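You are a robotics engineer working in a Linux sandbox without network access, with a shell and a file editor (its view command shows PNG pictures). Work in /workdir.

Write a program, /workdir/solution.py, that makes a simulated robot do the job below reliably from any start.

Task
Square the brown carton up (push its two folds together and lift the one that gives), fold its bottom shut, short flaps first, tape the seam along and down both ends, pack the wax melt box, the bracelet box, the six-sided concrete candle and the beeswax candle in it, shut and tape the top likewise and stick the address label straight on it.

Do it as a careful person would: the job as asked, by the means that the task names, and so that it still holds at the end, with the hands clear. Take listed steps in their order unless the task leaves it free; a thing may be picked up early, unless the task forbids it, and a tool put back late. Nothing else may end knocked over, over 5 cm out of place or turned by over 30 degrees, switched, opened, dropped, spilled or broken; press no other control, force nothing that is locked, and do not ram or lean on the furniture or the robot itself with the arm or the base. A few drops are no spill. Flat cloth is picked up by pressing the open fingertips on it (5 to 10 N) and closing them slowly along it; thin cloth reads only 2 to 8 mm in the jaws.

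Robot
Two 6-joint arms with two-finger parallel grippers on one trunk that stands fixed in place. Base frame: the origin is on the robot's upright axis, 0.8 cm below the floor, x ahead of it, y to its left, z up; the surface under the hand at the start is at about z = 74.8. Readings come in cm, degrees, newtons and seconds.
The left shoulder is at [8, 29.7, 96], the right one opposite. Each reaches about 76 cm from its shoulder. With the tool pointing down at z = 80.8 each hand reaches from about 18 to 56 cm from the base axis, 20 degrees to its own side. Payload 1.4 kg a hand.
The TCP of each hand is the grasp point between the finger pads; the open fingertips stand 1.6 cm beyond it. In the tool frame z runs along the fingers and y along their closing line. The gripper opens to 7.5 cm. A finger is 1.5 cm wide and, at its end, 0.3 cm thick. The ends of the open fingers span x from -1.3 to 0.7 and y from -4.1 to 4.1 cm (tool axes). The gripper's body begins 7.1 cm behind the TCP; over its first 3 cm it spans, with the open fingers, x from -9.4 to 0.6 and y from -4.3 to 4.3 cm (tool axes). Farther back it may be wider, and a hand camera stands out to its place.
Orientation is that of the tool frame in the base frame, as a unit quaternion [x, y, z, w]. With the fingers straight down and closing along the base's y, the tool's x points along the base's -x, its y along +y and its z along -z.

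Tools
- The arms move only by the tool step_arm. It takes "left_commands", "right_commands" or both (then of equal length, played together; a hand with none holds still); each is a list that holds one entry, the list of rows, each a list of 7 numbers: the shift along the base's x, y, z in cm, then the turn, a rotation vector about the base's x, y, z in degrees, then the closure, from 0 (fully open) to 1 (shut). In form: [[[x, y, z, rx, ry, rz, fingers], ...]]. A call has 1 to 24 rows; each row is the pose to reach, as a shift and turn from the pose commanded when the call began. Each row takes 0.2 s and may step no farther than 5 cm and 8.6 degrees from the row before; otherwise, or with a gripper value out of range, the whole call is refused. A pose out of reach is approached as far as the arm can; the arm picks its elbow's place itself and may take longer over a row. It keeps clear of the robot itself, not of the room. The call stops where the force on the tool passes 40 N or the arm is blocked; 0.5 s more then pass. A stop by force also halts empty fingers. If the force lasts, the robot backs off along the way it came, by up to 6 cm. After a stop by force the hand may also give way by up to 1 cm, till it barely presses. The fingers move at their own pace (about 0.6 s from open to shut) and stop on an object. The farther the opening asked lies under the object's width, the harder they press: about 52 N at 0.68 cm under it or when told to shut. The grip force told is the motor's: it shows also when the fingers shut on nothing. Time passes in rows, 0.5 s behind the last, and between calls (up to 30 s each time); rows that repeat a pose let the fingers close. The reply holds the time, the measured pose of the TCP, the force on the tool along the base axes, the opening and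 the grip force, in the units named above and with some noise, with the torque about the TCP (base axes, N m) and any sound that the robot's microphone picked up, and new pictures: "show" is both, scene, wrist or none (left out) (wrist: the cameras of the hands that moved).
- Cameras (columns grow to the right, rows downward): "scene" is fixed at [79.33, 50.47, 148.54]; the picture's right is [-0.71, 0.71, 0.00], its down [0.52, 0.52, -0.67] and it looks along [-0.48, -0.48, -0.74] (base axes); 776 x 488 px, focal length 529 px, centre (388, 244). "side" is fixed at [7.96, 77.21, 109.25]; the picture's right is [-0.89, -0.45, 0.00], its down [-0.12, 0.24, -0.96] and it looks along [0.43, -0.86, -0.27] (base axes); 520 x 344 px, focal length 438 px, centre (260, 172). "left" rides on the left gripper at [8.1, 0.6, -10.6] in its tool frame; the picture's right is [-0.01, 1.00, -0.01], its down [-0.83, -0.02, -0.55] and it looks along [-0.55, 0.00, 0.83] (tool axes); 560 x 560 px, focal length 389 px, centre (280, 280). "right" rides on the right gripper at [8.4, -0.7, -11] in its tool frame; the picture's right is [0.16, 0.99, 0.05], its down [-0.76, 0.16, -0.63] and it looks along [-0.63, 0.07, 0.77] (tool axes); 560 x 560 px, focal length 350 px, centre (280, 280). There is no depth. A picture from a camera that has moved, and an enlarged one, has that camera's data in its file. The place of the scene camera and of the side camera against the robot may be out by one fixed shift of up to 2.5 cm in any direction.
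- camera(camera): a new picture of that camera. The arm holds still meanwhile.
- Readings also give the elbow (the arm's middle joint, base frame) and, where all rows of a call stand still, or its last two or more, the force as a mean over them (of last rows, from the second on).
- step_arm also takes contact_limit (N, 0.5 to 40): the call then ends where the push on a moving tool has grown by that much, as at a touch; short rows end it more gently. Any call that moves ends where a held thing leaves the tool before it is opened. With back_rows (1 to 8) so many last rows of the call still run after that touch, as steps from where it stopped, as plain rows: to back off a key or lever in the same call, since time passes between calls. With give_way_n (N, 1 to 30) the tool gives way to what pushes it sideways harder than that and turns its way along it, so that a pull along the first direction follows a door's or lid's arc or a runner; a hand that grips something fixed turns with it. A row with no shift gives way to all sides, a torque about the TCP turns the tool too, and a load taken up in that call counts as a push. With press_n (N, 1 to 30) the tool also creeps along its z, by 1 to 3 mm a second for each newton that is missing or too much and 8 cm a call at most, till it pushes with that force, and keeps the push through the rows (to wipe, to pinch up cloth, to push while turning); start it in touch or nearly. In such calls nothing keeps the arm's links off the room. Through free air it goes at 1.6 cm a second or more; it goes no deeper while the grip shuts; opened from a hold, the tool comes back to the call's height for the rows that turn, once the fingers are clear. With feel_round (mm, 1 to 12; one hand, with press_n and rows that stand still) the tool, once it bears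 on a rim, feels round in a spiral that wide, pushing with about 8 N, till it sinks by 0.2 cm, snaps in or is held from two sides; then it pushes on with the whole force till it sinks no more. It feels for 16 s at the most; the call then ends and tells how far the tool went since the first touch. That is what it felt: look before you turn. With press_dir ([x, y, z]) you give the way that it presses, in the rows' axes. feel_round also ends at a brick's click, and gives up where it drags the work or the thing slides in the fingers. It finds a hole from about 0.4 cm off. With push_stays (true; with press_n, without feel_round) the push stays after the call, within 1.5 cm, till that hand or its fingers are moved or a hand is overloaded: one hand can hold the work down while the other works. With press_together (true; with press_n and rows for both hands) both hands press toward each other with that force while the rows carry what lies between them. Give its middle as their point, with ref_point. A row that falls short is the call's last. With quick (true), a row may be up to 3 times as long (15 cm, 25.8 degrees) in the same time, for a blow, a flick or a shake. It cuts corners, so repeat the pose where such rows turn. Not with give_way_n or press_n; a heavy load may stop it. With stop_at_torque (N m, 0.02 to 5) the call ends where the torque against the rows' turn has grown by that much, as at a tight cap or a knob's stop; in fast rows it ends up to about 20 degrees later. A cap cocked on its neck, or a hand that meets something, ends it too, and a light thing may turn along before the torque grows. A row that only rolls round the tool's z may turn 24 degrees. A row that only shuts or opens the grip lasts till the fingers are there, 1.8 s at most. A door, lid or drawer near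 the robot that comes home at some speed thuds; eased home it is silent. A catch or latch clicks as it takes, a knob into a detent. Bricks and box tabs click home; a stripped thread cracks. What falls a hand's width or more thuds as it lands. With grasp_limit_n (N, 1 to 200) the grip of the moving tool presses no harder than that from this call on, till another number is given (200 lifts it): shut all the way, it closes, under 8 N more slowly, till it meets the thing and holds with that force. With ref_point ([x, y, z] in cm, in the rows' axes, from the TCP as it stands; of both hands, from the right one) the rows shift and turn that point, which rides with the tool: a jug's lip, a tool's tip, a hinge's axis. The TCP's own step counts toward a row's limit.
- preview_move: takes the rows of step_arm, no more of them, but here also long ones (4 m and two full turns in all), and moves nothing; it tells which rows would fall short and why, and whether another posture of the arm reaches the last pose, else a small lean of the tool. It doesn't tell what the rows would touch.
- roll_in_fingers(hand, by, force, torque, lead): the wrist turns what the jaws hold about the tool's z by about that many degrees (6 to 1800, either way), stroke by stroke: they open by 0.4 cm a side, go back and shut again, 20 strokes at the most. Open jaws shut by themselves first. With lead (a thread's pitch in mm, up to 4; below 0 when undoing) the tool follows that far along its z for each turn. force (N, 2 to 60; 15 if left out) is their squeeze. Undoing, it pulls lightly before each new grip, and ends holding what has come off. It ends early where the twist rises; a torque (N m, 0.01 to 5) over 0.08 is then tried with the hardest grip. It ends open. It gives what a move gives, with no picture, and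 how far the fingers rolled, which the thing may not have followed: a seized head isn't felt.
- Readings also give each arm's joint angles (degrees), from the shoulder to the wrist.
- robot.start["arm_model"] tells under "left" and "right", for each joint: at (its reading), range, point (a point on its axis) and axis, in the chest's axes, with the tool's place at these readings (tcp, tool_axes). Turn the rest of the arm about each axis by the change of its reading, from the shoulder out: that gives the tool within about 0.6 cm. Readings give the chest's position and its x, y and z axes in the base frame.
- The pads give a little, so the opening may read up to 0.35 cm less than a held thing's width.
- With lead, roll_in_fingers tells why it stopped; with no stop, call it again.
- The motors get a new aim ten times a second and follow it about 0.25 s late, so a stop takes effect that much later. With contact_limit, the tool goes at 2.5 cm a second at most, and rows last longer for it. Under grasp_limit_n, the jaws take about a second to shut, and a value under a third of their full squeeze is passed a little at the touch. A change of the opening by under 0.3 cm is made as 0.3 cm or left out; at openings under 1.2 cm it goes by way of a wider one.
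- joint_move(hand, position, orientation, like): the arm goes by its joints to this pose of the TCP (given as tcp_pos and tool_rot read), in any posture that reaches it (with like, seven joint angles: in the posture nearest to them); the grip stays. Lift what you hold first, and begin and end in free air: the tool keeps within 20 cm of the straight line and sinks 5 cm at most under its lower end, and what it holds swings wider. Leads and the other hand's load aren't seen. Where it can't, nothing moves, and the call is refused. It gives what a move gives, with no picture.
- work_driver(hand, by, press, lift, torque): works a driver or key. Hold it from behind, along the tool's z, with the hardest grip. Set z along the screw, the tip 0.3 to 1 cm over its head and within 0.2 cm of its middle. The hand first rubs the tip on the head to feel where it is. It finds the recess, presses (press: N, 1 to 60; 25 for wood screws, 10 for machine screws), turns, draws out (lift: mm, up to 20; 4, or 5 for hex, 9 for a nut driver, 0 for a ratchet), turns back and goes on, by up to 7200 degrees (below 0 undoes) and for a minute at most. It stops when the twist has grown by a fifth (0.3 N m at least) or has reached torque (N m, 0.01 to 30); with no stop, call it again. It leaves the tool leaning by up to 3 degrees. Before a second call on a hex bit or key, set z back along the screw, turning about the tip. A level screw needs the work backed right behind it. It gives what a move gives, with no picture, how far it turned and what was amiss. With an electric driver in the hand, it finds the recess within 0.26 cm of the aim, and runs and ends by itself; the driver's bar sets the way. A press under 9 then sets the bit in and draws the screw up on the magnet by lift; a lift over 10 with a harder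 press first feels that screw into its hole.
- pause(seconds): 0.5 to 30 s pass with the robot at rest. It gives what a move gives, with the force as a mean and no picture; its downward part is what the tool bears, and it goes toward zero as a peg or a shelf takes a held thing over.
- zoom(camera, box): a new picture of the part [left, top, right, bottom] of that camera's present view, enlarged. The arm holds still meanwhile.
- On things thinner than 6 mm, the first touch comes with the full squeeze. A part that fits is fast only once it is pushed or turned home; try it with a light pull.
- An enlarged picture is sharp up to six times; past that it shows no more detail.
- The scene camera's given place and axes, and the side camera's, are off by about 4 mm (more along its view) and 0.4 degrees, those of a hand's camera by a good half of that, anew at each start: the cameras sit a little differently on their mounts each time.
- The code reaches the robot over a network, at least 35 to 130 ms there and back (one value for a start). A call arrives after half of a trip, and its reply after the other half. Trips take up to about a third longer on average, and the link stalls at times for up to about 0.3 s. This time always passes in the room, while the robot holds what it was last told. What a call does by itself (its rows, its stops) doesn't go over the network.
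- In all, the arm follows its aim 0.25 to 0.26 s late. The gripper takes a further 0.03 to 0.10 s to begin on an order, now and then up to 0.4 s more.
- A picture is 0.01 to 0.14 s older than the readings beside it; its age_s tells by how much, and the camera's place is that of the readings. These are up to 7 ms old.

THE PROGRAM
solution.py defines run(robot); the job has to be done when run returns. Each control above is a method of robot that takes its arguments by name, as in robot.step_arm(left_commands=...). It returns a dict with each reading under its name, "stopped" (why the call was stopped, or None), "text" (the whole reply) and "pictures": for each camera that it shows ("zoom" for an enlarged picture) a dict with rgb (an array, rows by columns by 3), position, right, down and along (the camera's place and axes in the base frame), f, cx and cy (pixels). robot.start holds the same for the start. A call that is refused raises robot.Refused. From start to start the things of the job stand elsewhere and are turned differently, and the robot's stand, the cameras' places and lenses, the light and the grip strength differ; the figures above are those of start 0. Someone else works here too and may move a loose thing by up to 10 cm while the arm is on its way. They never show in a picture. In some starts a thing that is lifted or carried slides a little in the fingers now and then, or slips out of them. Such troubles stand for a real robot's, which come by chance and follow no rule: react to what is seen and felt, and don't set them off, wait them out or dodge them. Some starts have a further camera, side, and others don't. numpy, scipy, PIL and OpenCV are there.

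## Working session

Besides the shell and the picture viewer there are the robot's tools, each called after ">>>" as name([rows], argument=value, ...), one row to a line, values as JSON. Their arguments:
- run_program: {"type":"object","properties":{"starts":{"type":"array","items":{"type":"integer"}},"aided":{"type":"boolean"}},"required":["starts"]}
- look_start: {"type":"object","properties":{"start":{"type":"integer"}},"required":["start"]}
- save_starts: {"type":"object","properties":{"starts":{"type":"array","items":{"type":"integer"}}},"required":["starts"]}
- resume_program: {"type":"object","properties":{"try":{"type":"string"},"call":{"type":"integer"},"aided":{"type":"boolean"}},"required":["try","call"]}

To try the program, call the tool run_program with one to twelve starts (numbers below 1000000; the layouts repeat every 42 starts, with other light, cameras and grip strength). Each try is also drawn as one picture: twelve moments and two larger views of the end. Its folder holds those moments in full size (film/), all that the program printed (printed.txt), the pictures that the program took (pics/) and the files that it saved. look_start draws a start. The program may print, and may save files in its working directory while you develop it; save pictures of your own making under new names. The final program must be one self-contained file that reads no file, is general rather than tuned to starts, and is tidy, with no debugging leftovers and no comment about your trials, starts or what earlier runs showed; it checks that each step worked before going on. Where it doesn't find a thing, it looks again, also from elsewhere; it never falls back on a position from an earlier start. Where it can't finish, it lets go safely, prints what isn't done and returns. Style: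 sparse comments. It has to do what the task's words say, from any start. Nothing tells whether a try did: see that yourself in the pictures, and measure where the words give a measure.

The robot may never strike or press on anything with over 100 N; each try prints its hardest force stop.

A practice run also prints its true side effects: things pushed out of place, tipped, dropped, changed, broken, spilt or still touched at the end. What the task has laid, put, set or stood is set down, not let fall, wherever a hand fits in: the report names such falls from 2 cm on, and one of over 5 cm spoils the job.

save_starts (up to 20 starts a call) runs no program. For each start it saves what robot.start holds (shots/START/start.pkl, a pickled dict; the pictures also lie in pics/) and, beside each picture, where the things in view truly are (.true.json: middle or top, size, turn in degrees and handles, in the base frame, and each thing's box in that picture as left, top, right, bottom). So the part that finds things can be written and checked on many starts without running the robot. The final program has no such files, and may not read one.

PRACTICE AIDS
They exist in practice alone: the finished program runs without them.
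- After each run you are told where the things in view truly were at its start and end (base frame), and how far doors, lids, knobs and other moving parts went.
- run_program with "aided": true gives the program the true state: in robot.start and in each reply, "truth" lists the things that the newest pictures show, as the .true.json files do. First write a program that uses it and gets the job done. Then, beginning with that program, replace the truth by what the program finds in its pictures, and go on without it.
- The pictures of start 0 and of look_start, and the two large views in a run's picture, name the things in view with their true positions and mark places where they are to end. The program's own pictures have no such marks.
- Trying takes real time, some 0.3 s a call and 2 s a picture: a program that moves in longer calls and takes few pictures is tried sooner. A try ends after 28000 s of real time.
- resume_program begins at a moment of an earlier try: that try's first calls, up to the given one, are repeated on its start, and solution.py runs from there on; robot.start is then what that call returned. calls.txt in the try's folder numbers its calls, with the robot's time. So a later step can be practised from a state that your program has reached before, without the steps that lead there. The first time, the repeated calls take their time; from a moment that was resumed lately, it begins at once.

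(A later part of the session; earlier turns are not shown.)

```bash
cd /workdir; ls; wc -l src/*.py dev/*.py
```

```text
__pycache__
dev
pics
runs
shots
solution.py
src
start0
tools_m.py
view
   147 src/a_geo.py
   273 src/b_vis.py
    90 src/c_models.py
   277 src/d_rig.py
   208 src/e_survey.py
   196 src/f_goods.py
   386 src/g_carton.py
   104 src/h_tape.py
   185 src/i_pack.py
    35 src/y_run.py
   196 dev/base0.py
    16 dev/e1.py
    13 dev/e10.py
    16 dev/e11.py
    19 dev/e12.py
    16 dev/e13.py
     9 dev/e14.py
    12 dev/e15.py
    28 dev/e16.py
    25 dev/e17.py
    15 dev/e18.py
    17 dev/e19.py
    33 dev/e2.py
    32 dev/e20.py
    26 dev/e21.py
    24 dev/e22.py
    18 dev/e3.py
    17 dev/e4.py
    29 dev/e5.py
    29 dev/e6.py
    13 dev/e7.py
     9 dev/e8.py
    20 dev/e9.py
     7 dev/ed.py
    54 dev/geo.py
    81 dev/h.py
    57 dev/kin.py
    27 dev/lay.py
    12 dev/lg.py
    23 dev/m1.py
    11 dev/m2.py
    25 dev/ortho.py
    59 dev/p1.py
    68 dev/p2.py
    18 dev/p3.py
    17 dev/t1.py
     3 dev/t2.py
    14 dev/t3.py
     8 dev/t4.py
    46 dev/t5.py
    18 dev/t6.py
    17 dev/t7.py
    18 dev/t8.py
    13 dev/v.py
    79 dev/vlib.py
    24 dev/x1.py
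  3232 total
```

```bash
cd /workdir; cat src/g_carton.py; cat dev/x1.py
```

```text
# ---------------------------------------------------------------- the carton

FORK = 2.2
FOOTPRINT = np.stack(grid(np.linspace(-10.5, 10.5, 7), np.linspace(-7.5, 7.5, 5), [0]), -1)
LEFT_FLAP, NEAR_FLAP, RIGHT_FLAP, FAR_FLAP = range(5, 9)
STANDING_SPREAD = (1.5, 1.5, 0, 5, 2, 8, 8, 8, 8, 0)


def flap_evidence(x, flap, views):
    shape = standing_carton(x)
    return evidence([shape.pop(3 * flap + 1)], views, shape)


def right_fold(corner):
    return vec(LONG / 2 + SHORT * cos(corner), 0, BOARD + SHORT * sin(corner))


def poke_fold(side, opening, out, height, push=0., down=0., tilt=33.):
    """With one fingertip on the table, the other one's edge is as high as that fold's crease."""
    fold = right_fold(FLAT)[0] if side < 0 else -LONG / 2
    return Aim(vec(fold - side * (out + (opening + .6) * cos(tilt)), 0, height), leaning(tilt, 90 - 90 * side, 90),
               closure(opening), vec(side * push, 0, -down), vec(-.3, side * (opening / 2 + .3), 1.6))


def stop_fold(corner, push=0.):
    """The left fingertips at the lying carton's left fold; they yield as its wall leans over."""
    return poke_fold(1, 0, np.interp(corner, (104, 135), (0, 6)), max(0, corner - 110) / 16, push, 0,
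                     np.interp(corner, (45, 95), (33, 48)))


def fork_fold(corner, push=0.):
    """The right fingers as a fork round the lying carton's right fold."""
    fold, seat = right_fold(corner), vec(-.3, 0, np.interp(corner, (40, 90, 135), (.2, 1, 1.5)))
    return Aim(fold, leaning(np.interp(corner, (25, 95, 135), (50, 42, 24)), 180, 90), closure(FORK),
               -push * unit(fold + LONG / 2 * X), seat)


def pinch(hinge, angle=0., grip=None):
    """The right fingers round the middle of a long flap that leans toward +y by the angle."""
    R = turn(-angle * X)
    return Aim(hinge + 5 * R[:, 2], R @ leaning(40, 0, 0), grip, by=ZERO)


def pinch_right_flap(rim, angle=0., grip=None):
    return pinch(vec(0, -SHORT / 2 - BOARD / 2, rim), angle, grip)


def push_short_flap(side, rim, angle, push, radius, face=1):
    """Closed fingers on the outer (1) or inner (-1) face of the short flap at that side of the crosswise carton."""
    inward = -side * X
    normal = face * (inward * cos(angle) - Z * sin(angle))
    lean = np.interp(angle, (-60, 0, 110, 160), (.7, .36, .36, -.08)) * (face > 0)
    R = frame(lean * inward - .3 * Y - Z, X)
    point = vec(side * LONG / 2, 1.5, rim) + radius * (inward * sin(angle) + Z * cos(angle)) - .5 * normal
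    return Aim(point, R, 1, push * normal, vec(-.4, 0, 1.6))


def span_short_flaps(rim, up, down=0.):
    """The left fingertips on the far short flap, and the heel of that hand on the near one."""
    return Aim(vec(0, 1.5, rim + up), turn(-5 * X) @ leaning(39, 0, 180), 1, -down * Z, vec(-5.4, 0, -1.8))


def push_left_flap(rim, y, z, down=0., tilt=78., x=-1.5, ahead=0.):
    """The left fingers, nearly level and across the carton."""
    return Aim(vec(x, y, rim + z), leaning(tilt, -90, -90), 1, vec(ahead, 0, -down))


def back_wall(rim, out, up=0.):
    """The left fingertips keep the carton from sliding their way."""
    return Aim(vec(-3.5, SHORT / 2 + .5 + out, rim - 1.5 + up), leaning(65, -90, -90), .1)


def push_right_flap(rim, y, z, down=0., across=0.):
    return Aim(vec(-4.5, y, rim + z), frame(vec(.75, .9, -1), Y), 1, vec(0, across, -down))


class Folder(Handler):
    """Sets the carton up and works its flaps."""

    def choose_site(self, sites, cost, outline, aims, ignore=()):
        """The best site for work on the carton, which there covers the outline."""
        others = self.screens(self.carton, *ignore)
        points = seen_from_base(sites[:, None], Aim(outline, np.eye(3))).point
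        cost = cost + 2 * lack(self.inset(points).min(1), 2.5) + lack(clearance(points + Z, 0, others), 3)
        series = {arm: postures(arm, sites, own) for arm, own in aims.items()}
        best, flaw = self.rig.choose(series, cost, 2, opening=2, shape=others, alone=True)
        log('site', sites[best], 'flaw %.1f cost %.1f' % (flaw, cost[best]), *[margin(q[best]).round() for q in series.values()])
        return sites[best]

    def sites(self, xs, ys, yaws):
        return np.stack(grid(xs, ys, [self.level], yaws), -1)

    def drag_way(self, goal, fraction):
        """Where the flat carton is on its way to the goal: it moves off first and turns later."""
        start = self.carton.x
        yaw = start[3] + wrap(goal[..., 3] - start[3]) * fraction ** 1.5
        a, b = (x[..., :3] + SHORT / 2 * toward(x[..., 3]) for x in (start, goal))
        middle = b + (a - b) * (1 - fraction) ** 1.5
        return np.concatenate([middle - SHORT / 2 * toward(yaw), yaw[..., None]], -1)

    def swept(self, goal, fractions):
        x, y = grid(np.linspace(-LONG / 2, LONG / 2 + SHORT, 15), np.linspace(-1, 1, 11) * (TALL / 2 + FLAP))
        sheet = Aim(np.c_[x, y, 0 * x + 1], np.eye(3))
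        return np.concatenate([seen_from_base(self.drag_way(goal, f)[..., None, :], sheet).point for f in fractions], -2)

    def make_room(self):
        """Chooses where to square the carton, and moves what lies where it or the hands will go."""
        now = self.carton.x[:4]
        sites = np.vstack([now, self.sites(range(36, 54, 2), range(-4, 21, 2), range(-110, -69, 10))])
        cost = norm(wrap(sites - vec(43, 8, self.level, -90)) / vec(8, 8, 1, 25), axis=1) / 2 + .6 * (sites != now).any(1)
        aims = {self.left: [poke_fold(1, 0, 1.5, 0), *map(stop_fold, (100, 118, 135))],
                self.right: [poke_fold(-1, 1, 1.5, 0), fork_fold(90), fork_fold(135)]}
        aims[self.right] += [seen_from_base(vec(0, 0, 0, 180), aim) for aim in self.tube_pinch(90)]
        self.goal = self.choose_site(sites, cost, dots([cuboid(-12, 27, -9, 13, 0, 0)]), aims, [*self.goods, self.gun])
        zone = [self.swept(self.goal, np.linspace(.4, 1, 4)), self.work_zone()]
        for arm, own in aims.items():
            centres, radii = arm.balls(postures(arm, self.goal, own), 2)
            zone += [(centres + np.outer(radii, unit(out - Z))).reshape(-1, 3) for out in (X, Y, -X, -Y)]
        zone = np.vstack(zone)
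        for item in [*sorted(self.goods, key=lambda good: norm(good.x[:3] - shoulder(1)) - 5 * good.height), self.gun]:
            if self.room_for(item, item.x, zone) < 1 or item is self.gun and self.awkward(item, item.x) > 1.5:
                self.rig.stand_by(self.rig.other(self.arm_for(item)))
                self.shift(item, np.vstack([zone, self.swept(self.goal, (0, .2))]))

    def work_zone(self):
        points = np.stack(grid(range(28, 65), range(-20, 19), [self.level]), -1)
        return points[norm(points - self.on_table(46, -1), 3, axis=1) < 18]

    def drag(self):
        """Slides the flat carton under two fingertips to where both hands reach its folds."""
        for _ in range(8):
            self.find(self.left, self.carton, 36)
            now = self.carton.x[:4]
            off = wrap(self.goal - now)
            if norm(off[:2]) < 2.2 and abs(off[3]) < 5:
                return
            way = [self.drag_way(self.goal, f) for f in np.linspace(0, min(1, 50 / (abs(off[3]) + 1)) ** .67, 5)]
            back = spin(-(now[3] + way[-1][3]) / 2)
            nearer = np.interp((now[:3] + SHORT / 2 * toward(now[3]))[0], (42, 52), (0, 4))
            aims = {}
            for arm in self.rig.arms:
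                point = SHORT / 2 * X + back @ vec(-nearer, 10 * arm.side, 1.2)
                tilt = np.arange(8, 36, 3)
                R = back @ leaning(tilt, -30 * arm.side, 0)
                q = np.concatenate([postures(arm, site, [Aim(point, R)]) for site in way], 1)
                aims[arm] = Aim(point, R[np.argmin(lack(margin(q).min(1), 10) + tilt / 20)], 1)
                self.go(arm, now, above(aims[arm], 5))
            self.play(now, {arm: [above(aim, .7)] for arm, aim in aims.items()}, 2)
            pressing = dict(press_n=4, press_dir=[0, 0, -1])
            self.rig.move({arm: [arm.order] for arm in aims}, rest=6, **pressing)
            paths = {}
            for arm, aim in aims.items():
                along = [seen_from_base(site, above(aim, .7)) for site in way]
                paths[arm] = [arm.to(b.point + 1.6 * unit(b.point - a.point), b.R) for a, b in zip(along, along[1:])]
            self.rig.move(paths, .7, **pressing)
            self.play(way[-1], {arm: [above(aim, 7)] for arm, aim in aims.items()}, 2)
            self.carton.x[:4] = way[-1]
            self.rig.stand_by(self.right)
        raise Failed('the flat carton does not slide into place')

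    def break_open(self, attempt):
        """Pushes the flat carton's folds together at their creases and lifts the right one as it gives."""
        site, arms = self.carton.x, self.rig.arms
        openings, push = {self.left: 0, self.right: (1.1, .8, 1.45)[attempt % 3]}, min(24 + 3 * attempt, 31)
        tops = dict.fromkeys(arms, 0)

        def both(out, lift, *forces):
            return {arm: [poke_fold(arm.side, openings[arm], out, tops[arm] + lift[arm is self.right], *forces)]
                    for arm in arms}

        def arc(*stages):
            paths = {arm: [] for arm in arms}
            for corner, force in stages:
                fold = right_fold(corner)
                (left,), (right,) = both(0, (0, 0), force, force * fold[2] / 30).values()
                paths[self.left].append(left)
                paths[self.right].append(right._replace(point=right.point + fold - right_fold(FLAT)))
            self.play(site, paths, .9, rest=2)

        for arm, (aim,) in both(1.3, (3, 3)).items():
            self.go(arm, site, aim)
        touching = both(1.3, (-.7, -.7))
        self.play(site, touching, rest=2)
        tops = {arm: arm.point(aim.by)[2] - self.level for arm, (aim,) in touching.items()}
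        log('tops', vec([*tops.values()]))
        self.play(site, both(1.3, (.1, .1)))
        self.play(site, both(0, (0, 0), 9, 1.5), .5)
        self.play(site, both(0, (0, 1.5), 11, 1))
        span = norm(self.left.point() - self.right.point())
        self.play(site, both(0, (0, 1.5), push, 1), .6, rest=2)
        arc((14, .7 * push), (24, 11), (36, 9))
        log('shrink', span - norm(self.left.point() - self.right.point()))
        if span - norm(self.left.point() - self.right.point()) > 1:
            arc((50, 6), (70, 4))
            self.rig.wait(3)
            arc((55, 2), (40, 0), (30, -3))
            site[4] = 40
        else:
            arc((8, 6), (FLAT, 0))
        self.rig.move({arm: [arm.shifted(up * Z - 3 * arm.side * toward(site[3])) for up in (1, 5)] for arm in arms}, 1.5)

    def bend_over(self, furthest, seconds):
        """Leads the right fold on past square and holds it there, since the card springs back."""
        site = self.carton.x
        corner = site[4]
        self.go(self.left, site, above(stop_fold(corner), 0, 4))
        self.go(self.right, site, above(fork_fold(corner), 0, 4)._replace(grip=closure(3.5)))
        stages = [(corner, 0), *((angle, 4) for angle in np.linspace(corner, 100, 6)),
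                  *((angle, 2) for angle in np.linspace(105, furthest, 4))]
        self.play(site, {self.left: [stop_fold(*stage) for stage in stages],
                         self.right: [fork_fold(*stage) for stage in stages]}, .8)
        self.rig.wait(seconds)
        self.play(site, {self.left: [above(stop_fold(furthest), 1, 3)] * 3,
                         self.right: [fork_fold(115), fork_fold(100), above(fork_fold(90), 0, 5)]})
        site[4] = 88

    def watch_tube(self):
        """Measures the lying carton's place and corner angle."""
        carton = self.carton
        views = [self.rig.look(arm, carton.middle, 36, 45) for arm in self.rig.arms] + [self.rig.scene(carton.middle, 24)]
        best = Fit(0, None, None)
        for angles in (np.unique(np.maximum(carton.x[4] + vec(-10, 0, 10), FLAT)), np.arange(FLAT, 110, 10)):
            guesses = [x for corner in angles
                       for x in search(lying_carton, np.r_[carton.x[:4], corner], 13, range(-18, 19, 6), views, 1.5, 1)]
            found = best_fit(lying_carton, guesses, (1.5, 1.5, 0, 5, 8), views, window=1.5)
            log('tube', round(found.evidence, 2), found.x, miss(carton, found.x), flaps())
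            best = max(best, found, key=lambda found: found.evidence)
            if best.evidence > SURE:
                break
        if best.evidence < .35:
            raise Failed('the carton is not where it was squared')
        carton.x = best.x

    def square(self):
        carton, furthest, seconds = self.carton, 132, 15
        for attempt in range(8):
            if carton.x[4] < 18:
                self.drag()
                self.break_open(attempt)
            elif carton.x[4] < 86 - attempt / 2:
                if carton.x[4] > 70:
                    furthest, seconds = 137, 30
                self.bend_over(furthest, seconds)
            else:
                return
            self.watch_tube()
        raise Failed('the carton does not stay square')

    @staticmethod
    def tube_pinch(corner):
        """The way onto the near flap of the lying carton's upper wall, seen from the carton turned round."""
        hinge = vec(-SHORT * cos(corner), TALL / 2, SHORT * sin(corner) + .5)
        return [above(pinch(hinge - 2 * Z, 60, 0), 0, 5.5), pinch(hinge - Z, 65, 0), pinch(hinge + Z, 70)]

    def crosswise_site(self, rim):
        sites = self.sites(np.arange(38, 50), np.arange(-6, 7), range(65, 96, 5))
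        aims = {arm: [push_short_flap(arm.side, rim, angle, 0, 5.5) for angle in (-30, 45, 150)] for arm in self.rig.arms}
        aims[self.right] += [pinch_right_flap(rim), above(pinch_right_flap(rim), 5)]
        cost = norm((sites - vec(41, 0, self.level, 90)) / vec(8, 8, 1, 25), axis=1)
        return self.choose_site(sites, cost, FOOTPRINT, aims)

    def stand(self):
        """Lifts the tube by a bottom flap and stands it crosswise, bottom up."""
        carton, arm = self.carton, self.right
        self.rig.stand_by(self.left)
        site, (near, onto, level) = carton.x[:4] + vec(0, 0, 0, 180), self.tube_pinch(carton.x[4])
        goal, standing = self.crosswise_site(TALL + FLAP), pinch_right_flap(TALL + FLAP)
        self.go(arm, site, near)
        self.play(site, {arm: [onto]}, 1.5)
        self.rig.grip(arm, .7, 20)
        self.play(site, {arm: [level]})
        self.take(arm, carton, (.15, .7), 20)
        hinge = level.point - 5 * vec(0, sin(70), cos(70))
        way = [seen_from_base(site, pinch(hinge + up * Z, angle)) for up, angle in ((7, 60), (10, 40))]
        way += [seen_from_base(goal, aim) for aim in (pinch(vec(0, -4.7, TALL + FLAP + 6), 20), above(standing, 3))]
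        self.play(np.zeros(4), {arm: way}, 2, swing=5, rest=2)
        self.play(goal, {arm: [standing]}, .5)
        carton.model, carton.x = standing_carton, np.r_[goal, 90, np.zeros(5)]
        self.release(carton, goal, 4.5)
        self.play(goal, {arm: [above(standing, 1, 6)]}, 2)

    def watch(self, *arms):
        """Measures the standing carton's place and flaps."""
        carton, rig = self.carton, self.rig
        target, best = carton.x[:3] + rim_height(carton.x) * Z, Fit(0, None, None)
        views = [rig.look(arm, target, 32, 50) for arm in arms] + [rig.scene(carton.middle, 22)]
        for reach, yaws in ((0, ()), (14, range(-24, 25, 6)), (21, range(-90, 90, 8))):
            guesses = search(standing_carton, carton.x, reach, yaws, views, 1.5, 3) if reach else [carton.x]
            _, x, places = best_fit(standing_carton, guesses, STANDING_SPREAD, views, window=1.5)
            for view, place in zip(views, places):
                view.eye, view.R = place
            for flap in range(4):
                options = [np.r_[x[:5 + flap], angle, x[6 + flap:]] for angle in np.r_[x[5 + flap], -72:110:5]]
                x = max(options, key=lambda x: flap_evidence(x, flap, views) - abs(x - carton.x)[5 + flap] / 700)
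            found = fit(standing_carton, x, STANDING_SPREAD, views, .6)
            log('watch', round(found.evidence, 2), found.x.round(1), miss(carton, found.x), flaps())
            best = max(best, found, key=lambda found: found.evidence)
            if best.evidence > .45:
                break
        if best.evidence < .33:
            raise Failed('the carton is not standing as it should')
        carton.x = best.x

    def bend_short_flaps(self, furthest, seconds):
        carton, arms = self.carton, self.rig.arms
        rim, paths = rim_height(carton.x) - BOARD, {}
        for arm, flap in zip(arms, (FAR_FLAP, NEAR_FLAP)):
            angle, push = carton.x[flap], partial(push_short_flap, arm.side, rim)
            self.go(arm, carton.x, push(angle - 25, 0, 9.5))
            paths[arm] = [push(angle - 14, 0, 6.5)] + [push(a, min(6, (a - angle) / 12), np.interp(a, (40, 110), (5.5, 4.3)))
                                                       for a in np.linspace(angle, furthest, 9)]
        self.play(carton.x, paths, .8)
        self.rig.wait(seconds)
        back = ((.8 * furthest, 3, 4.3), (.57 * furthest, 0, 4.5), (25, 0, 8))
        self.play(carton.x, {arm: [push_short_flap(arm.side, rim, *stage) for stage in back] for arm in arms})
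        carton.x[[NEAR_FLAP, FAR_FLAP]] = .61 * furthest
        self.watch(*arms)
        return carton.x[[NEAR_FLAP, FAR_FLAP]].min()

    def fold_short_flaps(self):
        """Bends them far past level, so that they stay level when let go."""
        self.watch(*self.rig.arms)
        if not any(self.bend_short_flaps(*bend) > 82 for bend in ((148, 8), (158, 12), (168, 20))):
            raise Failed('the short flaps do not stay folded')

    def carry(self, goal):
        """Moves the standing carton by its right flap."""
        carton, arm = self.carton, self.right
        for attempt in range(4):
            off = wrap(goal - carton.x[:4])
            if norm(off[:2]) < 1.5 + attempt / 4 and abs(off[3]) < 5 + attempt:
                return
            grasp = pinch_right_flap(rim_height(carton.x), carton.x[RIGHT_FLAP])
            self.rig.stand_by(self.left)
            self.go(arm, carton.x, above(grasp, 3, 4)._replace(grip=closure(5)))
            self.play(carton.x, {arm: [grasp]}, 2)
            self.take(arm, carton, (.15, .7), 30)
            way = [seen_from_base(carton.x[:4] + f * off, above(grasp, .5)) for f in np.linspace(0, 1, 8)]
            self.play(np.zeros(4), {arm: [*way, seen_from_base(goal, grasp)]}, 1.2, swing=4, rest=2)
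            self.settle(arm, goal, grasp, .8)
            self.rig.move({arm: [Order(*arm.told, None)]}, 1)
            self.release(carton, goal, 4)
            self.rig.move({arm: [arm.shifted(3 * Z - 4 * arm.order.R[:, 2])]})
            self.watch(*self.rig.arms)
        raise Failed('the carton does not get to its place')

    def fold_right_flap(self, rim):
        """The left hand meanwhile backs the light carton, or holds short flaps down that would be in the way."""
        site, left, right, push = self.carton.x, self.left, self.right, partial(push_right_flap, rim)
        springy = site[[NEAR_FLAP, FAR_FLAP]].min() < 82 and site[RIGHT_FLAP] < 25
        if springy:
            self.rig.stand_by(right)
            self.go(left, site, span_short_flaps(rim, 9))
            self.play(site, {left: [span_short_flaps(rim, 3.5), span_short_flaps(rim, -.4, 7)]}, .8, rest=3)
        else:
            self.go(left, site, back_wall(rim, 2.5))
            self.play(site, {left: [back_wall(rim, -.3)]})
        self.go(right, site, push(-11.3, 5.8))
        self.play(site, {right: [push(-8, 5.8), push(-3.8, 5.1, 1)]}, .7)
        if springy:
            self.play(site, {left: [span_short_flaps(rim, 1), span_short_flaps(rim, 10)]}, 1.5)
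        self.play(site, {right: [push(.4, 4.8), push(-.1, 2.5, 2), push(-1.6, .6, 7), push(-3.4, .6, 12)]}, .8)
        if not springy:
            self.play(site, {left: [back_wall(rim, 3.5, 1)]}, 2)
        site[[NEAR_FLAP, RIGHT_FLAP, FAR_FLAP]] = 90

    def fold_long_flaps(self):
        """Ends with the left fingers across both flaps."""
        carton, left, right = self.carton, self.left, self.right
        rim = rim_height(carton.x) + .1
        self.carry(self.taping_site(rim))
        self.fold_right_flap(rim)
        site, push, hold = carton.x, partial(push_left_flap, rim), partial(push_right_flap, rim)
        self.watch(left)
        self.go(left, carton.x, push(11, 5.6, 0, 62))
        self.play(np.zeros(4), {
            left: [seen_from_base(carton.x, aim) for aim in (push(8, 5.6, 0, 62), push(4.5, 5.4, 2, 65), push(-1.6, 4.5))],
            right: [seen_from_base(site, hold(-3.4, .6, 14, across)) for across in (0, 4, 0)]}, .7)
        self.play(carton.x, {left: [push(-2.4, .6, 3), push(-2.4, -.1, 14)]}, .8)
        self.play(site, {right: [hold(-3.4, .6), hold(-4, 4), hold(-7.6, 10)]}, 1.5)
        carton.x[LEFT_FLAP], self.seat = 90, carton.x
        self.watch(right)
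        if carton.x[[LEFT_FLAP, RIGHT_FLAP]].min() < 78:
            raise Failed('the long flaps are not shut')
def state(self, site, rim, tag=''):
    S = spin(site[3]); log('S', tag, *[f"{((a.point(vec(-.4,0,1.6)) - site[:3]) @ S - rim * Z).round(1)} f{push_estimate(a, TIP, site[3])}" for a in self.rig.arms], ((vec(DEV['truth']['brown carton']['centre']) - site[:3]) @ S).round(1), flaps().split(']')[-1])
def fold_long_flaps(self):
    carton, left, right = self.carton, self.left, self.right
    rim = rim_height(carton.x) + .1
    self.carry(self.taping_site(rim)); site = carton.x
    self.rig.stand_by(left)
    def pin(angle, down=0., grip=None): return pinch(vec(0, SHORT / 2 + BOARD / 2, rim), -angle, grip)._replace(force=-down * Z)
    self.go(right, site, above(pin(0), 3, 4)._replace(grip=closure(5)))
    self.play(site, {right: [pin(0)]}, 2); self.rig.grip(right, 1, 40); state(self, site, rim, right.width)
    for st in ((0, 6), (15, 7), (30, 7), (45, 7), (60, 6)):
        self.play(site, {right: [pin(*st)]}, 1, swing=3); state(self, site, rim, (st, right.width))
    self.play(site, {right: [pin(30)]}, 1, swing=4); state(self, site, rim)
    self.rig.grip(right, closure(4)); self.play(site, {right: [above(pin(30), 2, 5)]}, 2); state(self, site, rim)
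    site[LEFT_FLAP] = 30
    self.fold_right_flap(rim)
    push = partial(push_left_flap, rim)
    def hold(z, down): return Aim(vec(-2.5, -3.6, rim + z), leaning(32, 70, 70), 1, -down * Z)
    self.play(site, {right: [push_right_flap(rim, -4.4, 1, 1), hold(1, 1)._replace(point=vec(-2.5, -4.8, rim + 1))]}); state(self, site, rim)
    self.play(site, {right: [hold(.3, 16)]}); state(self, site, rim)
    self.go(left, site, push(9, 7.5, 0, 66))
    for a in (push(3, 7.8, 0, 72), push(1.5, 6.3), push(0, 5), push(-1.6, 3.5), push(-2.4, .6, 3)):
        self.play(site, {left: [a]}, .7); state(self, site, rim)
Job.fold_long_flaps = fold_long_flaps
```

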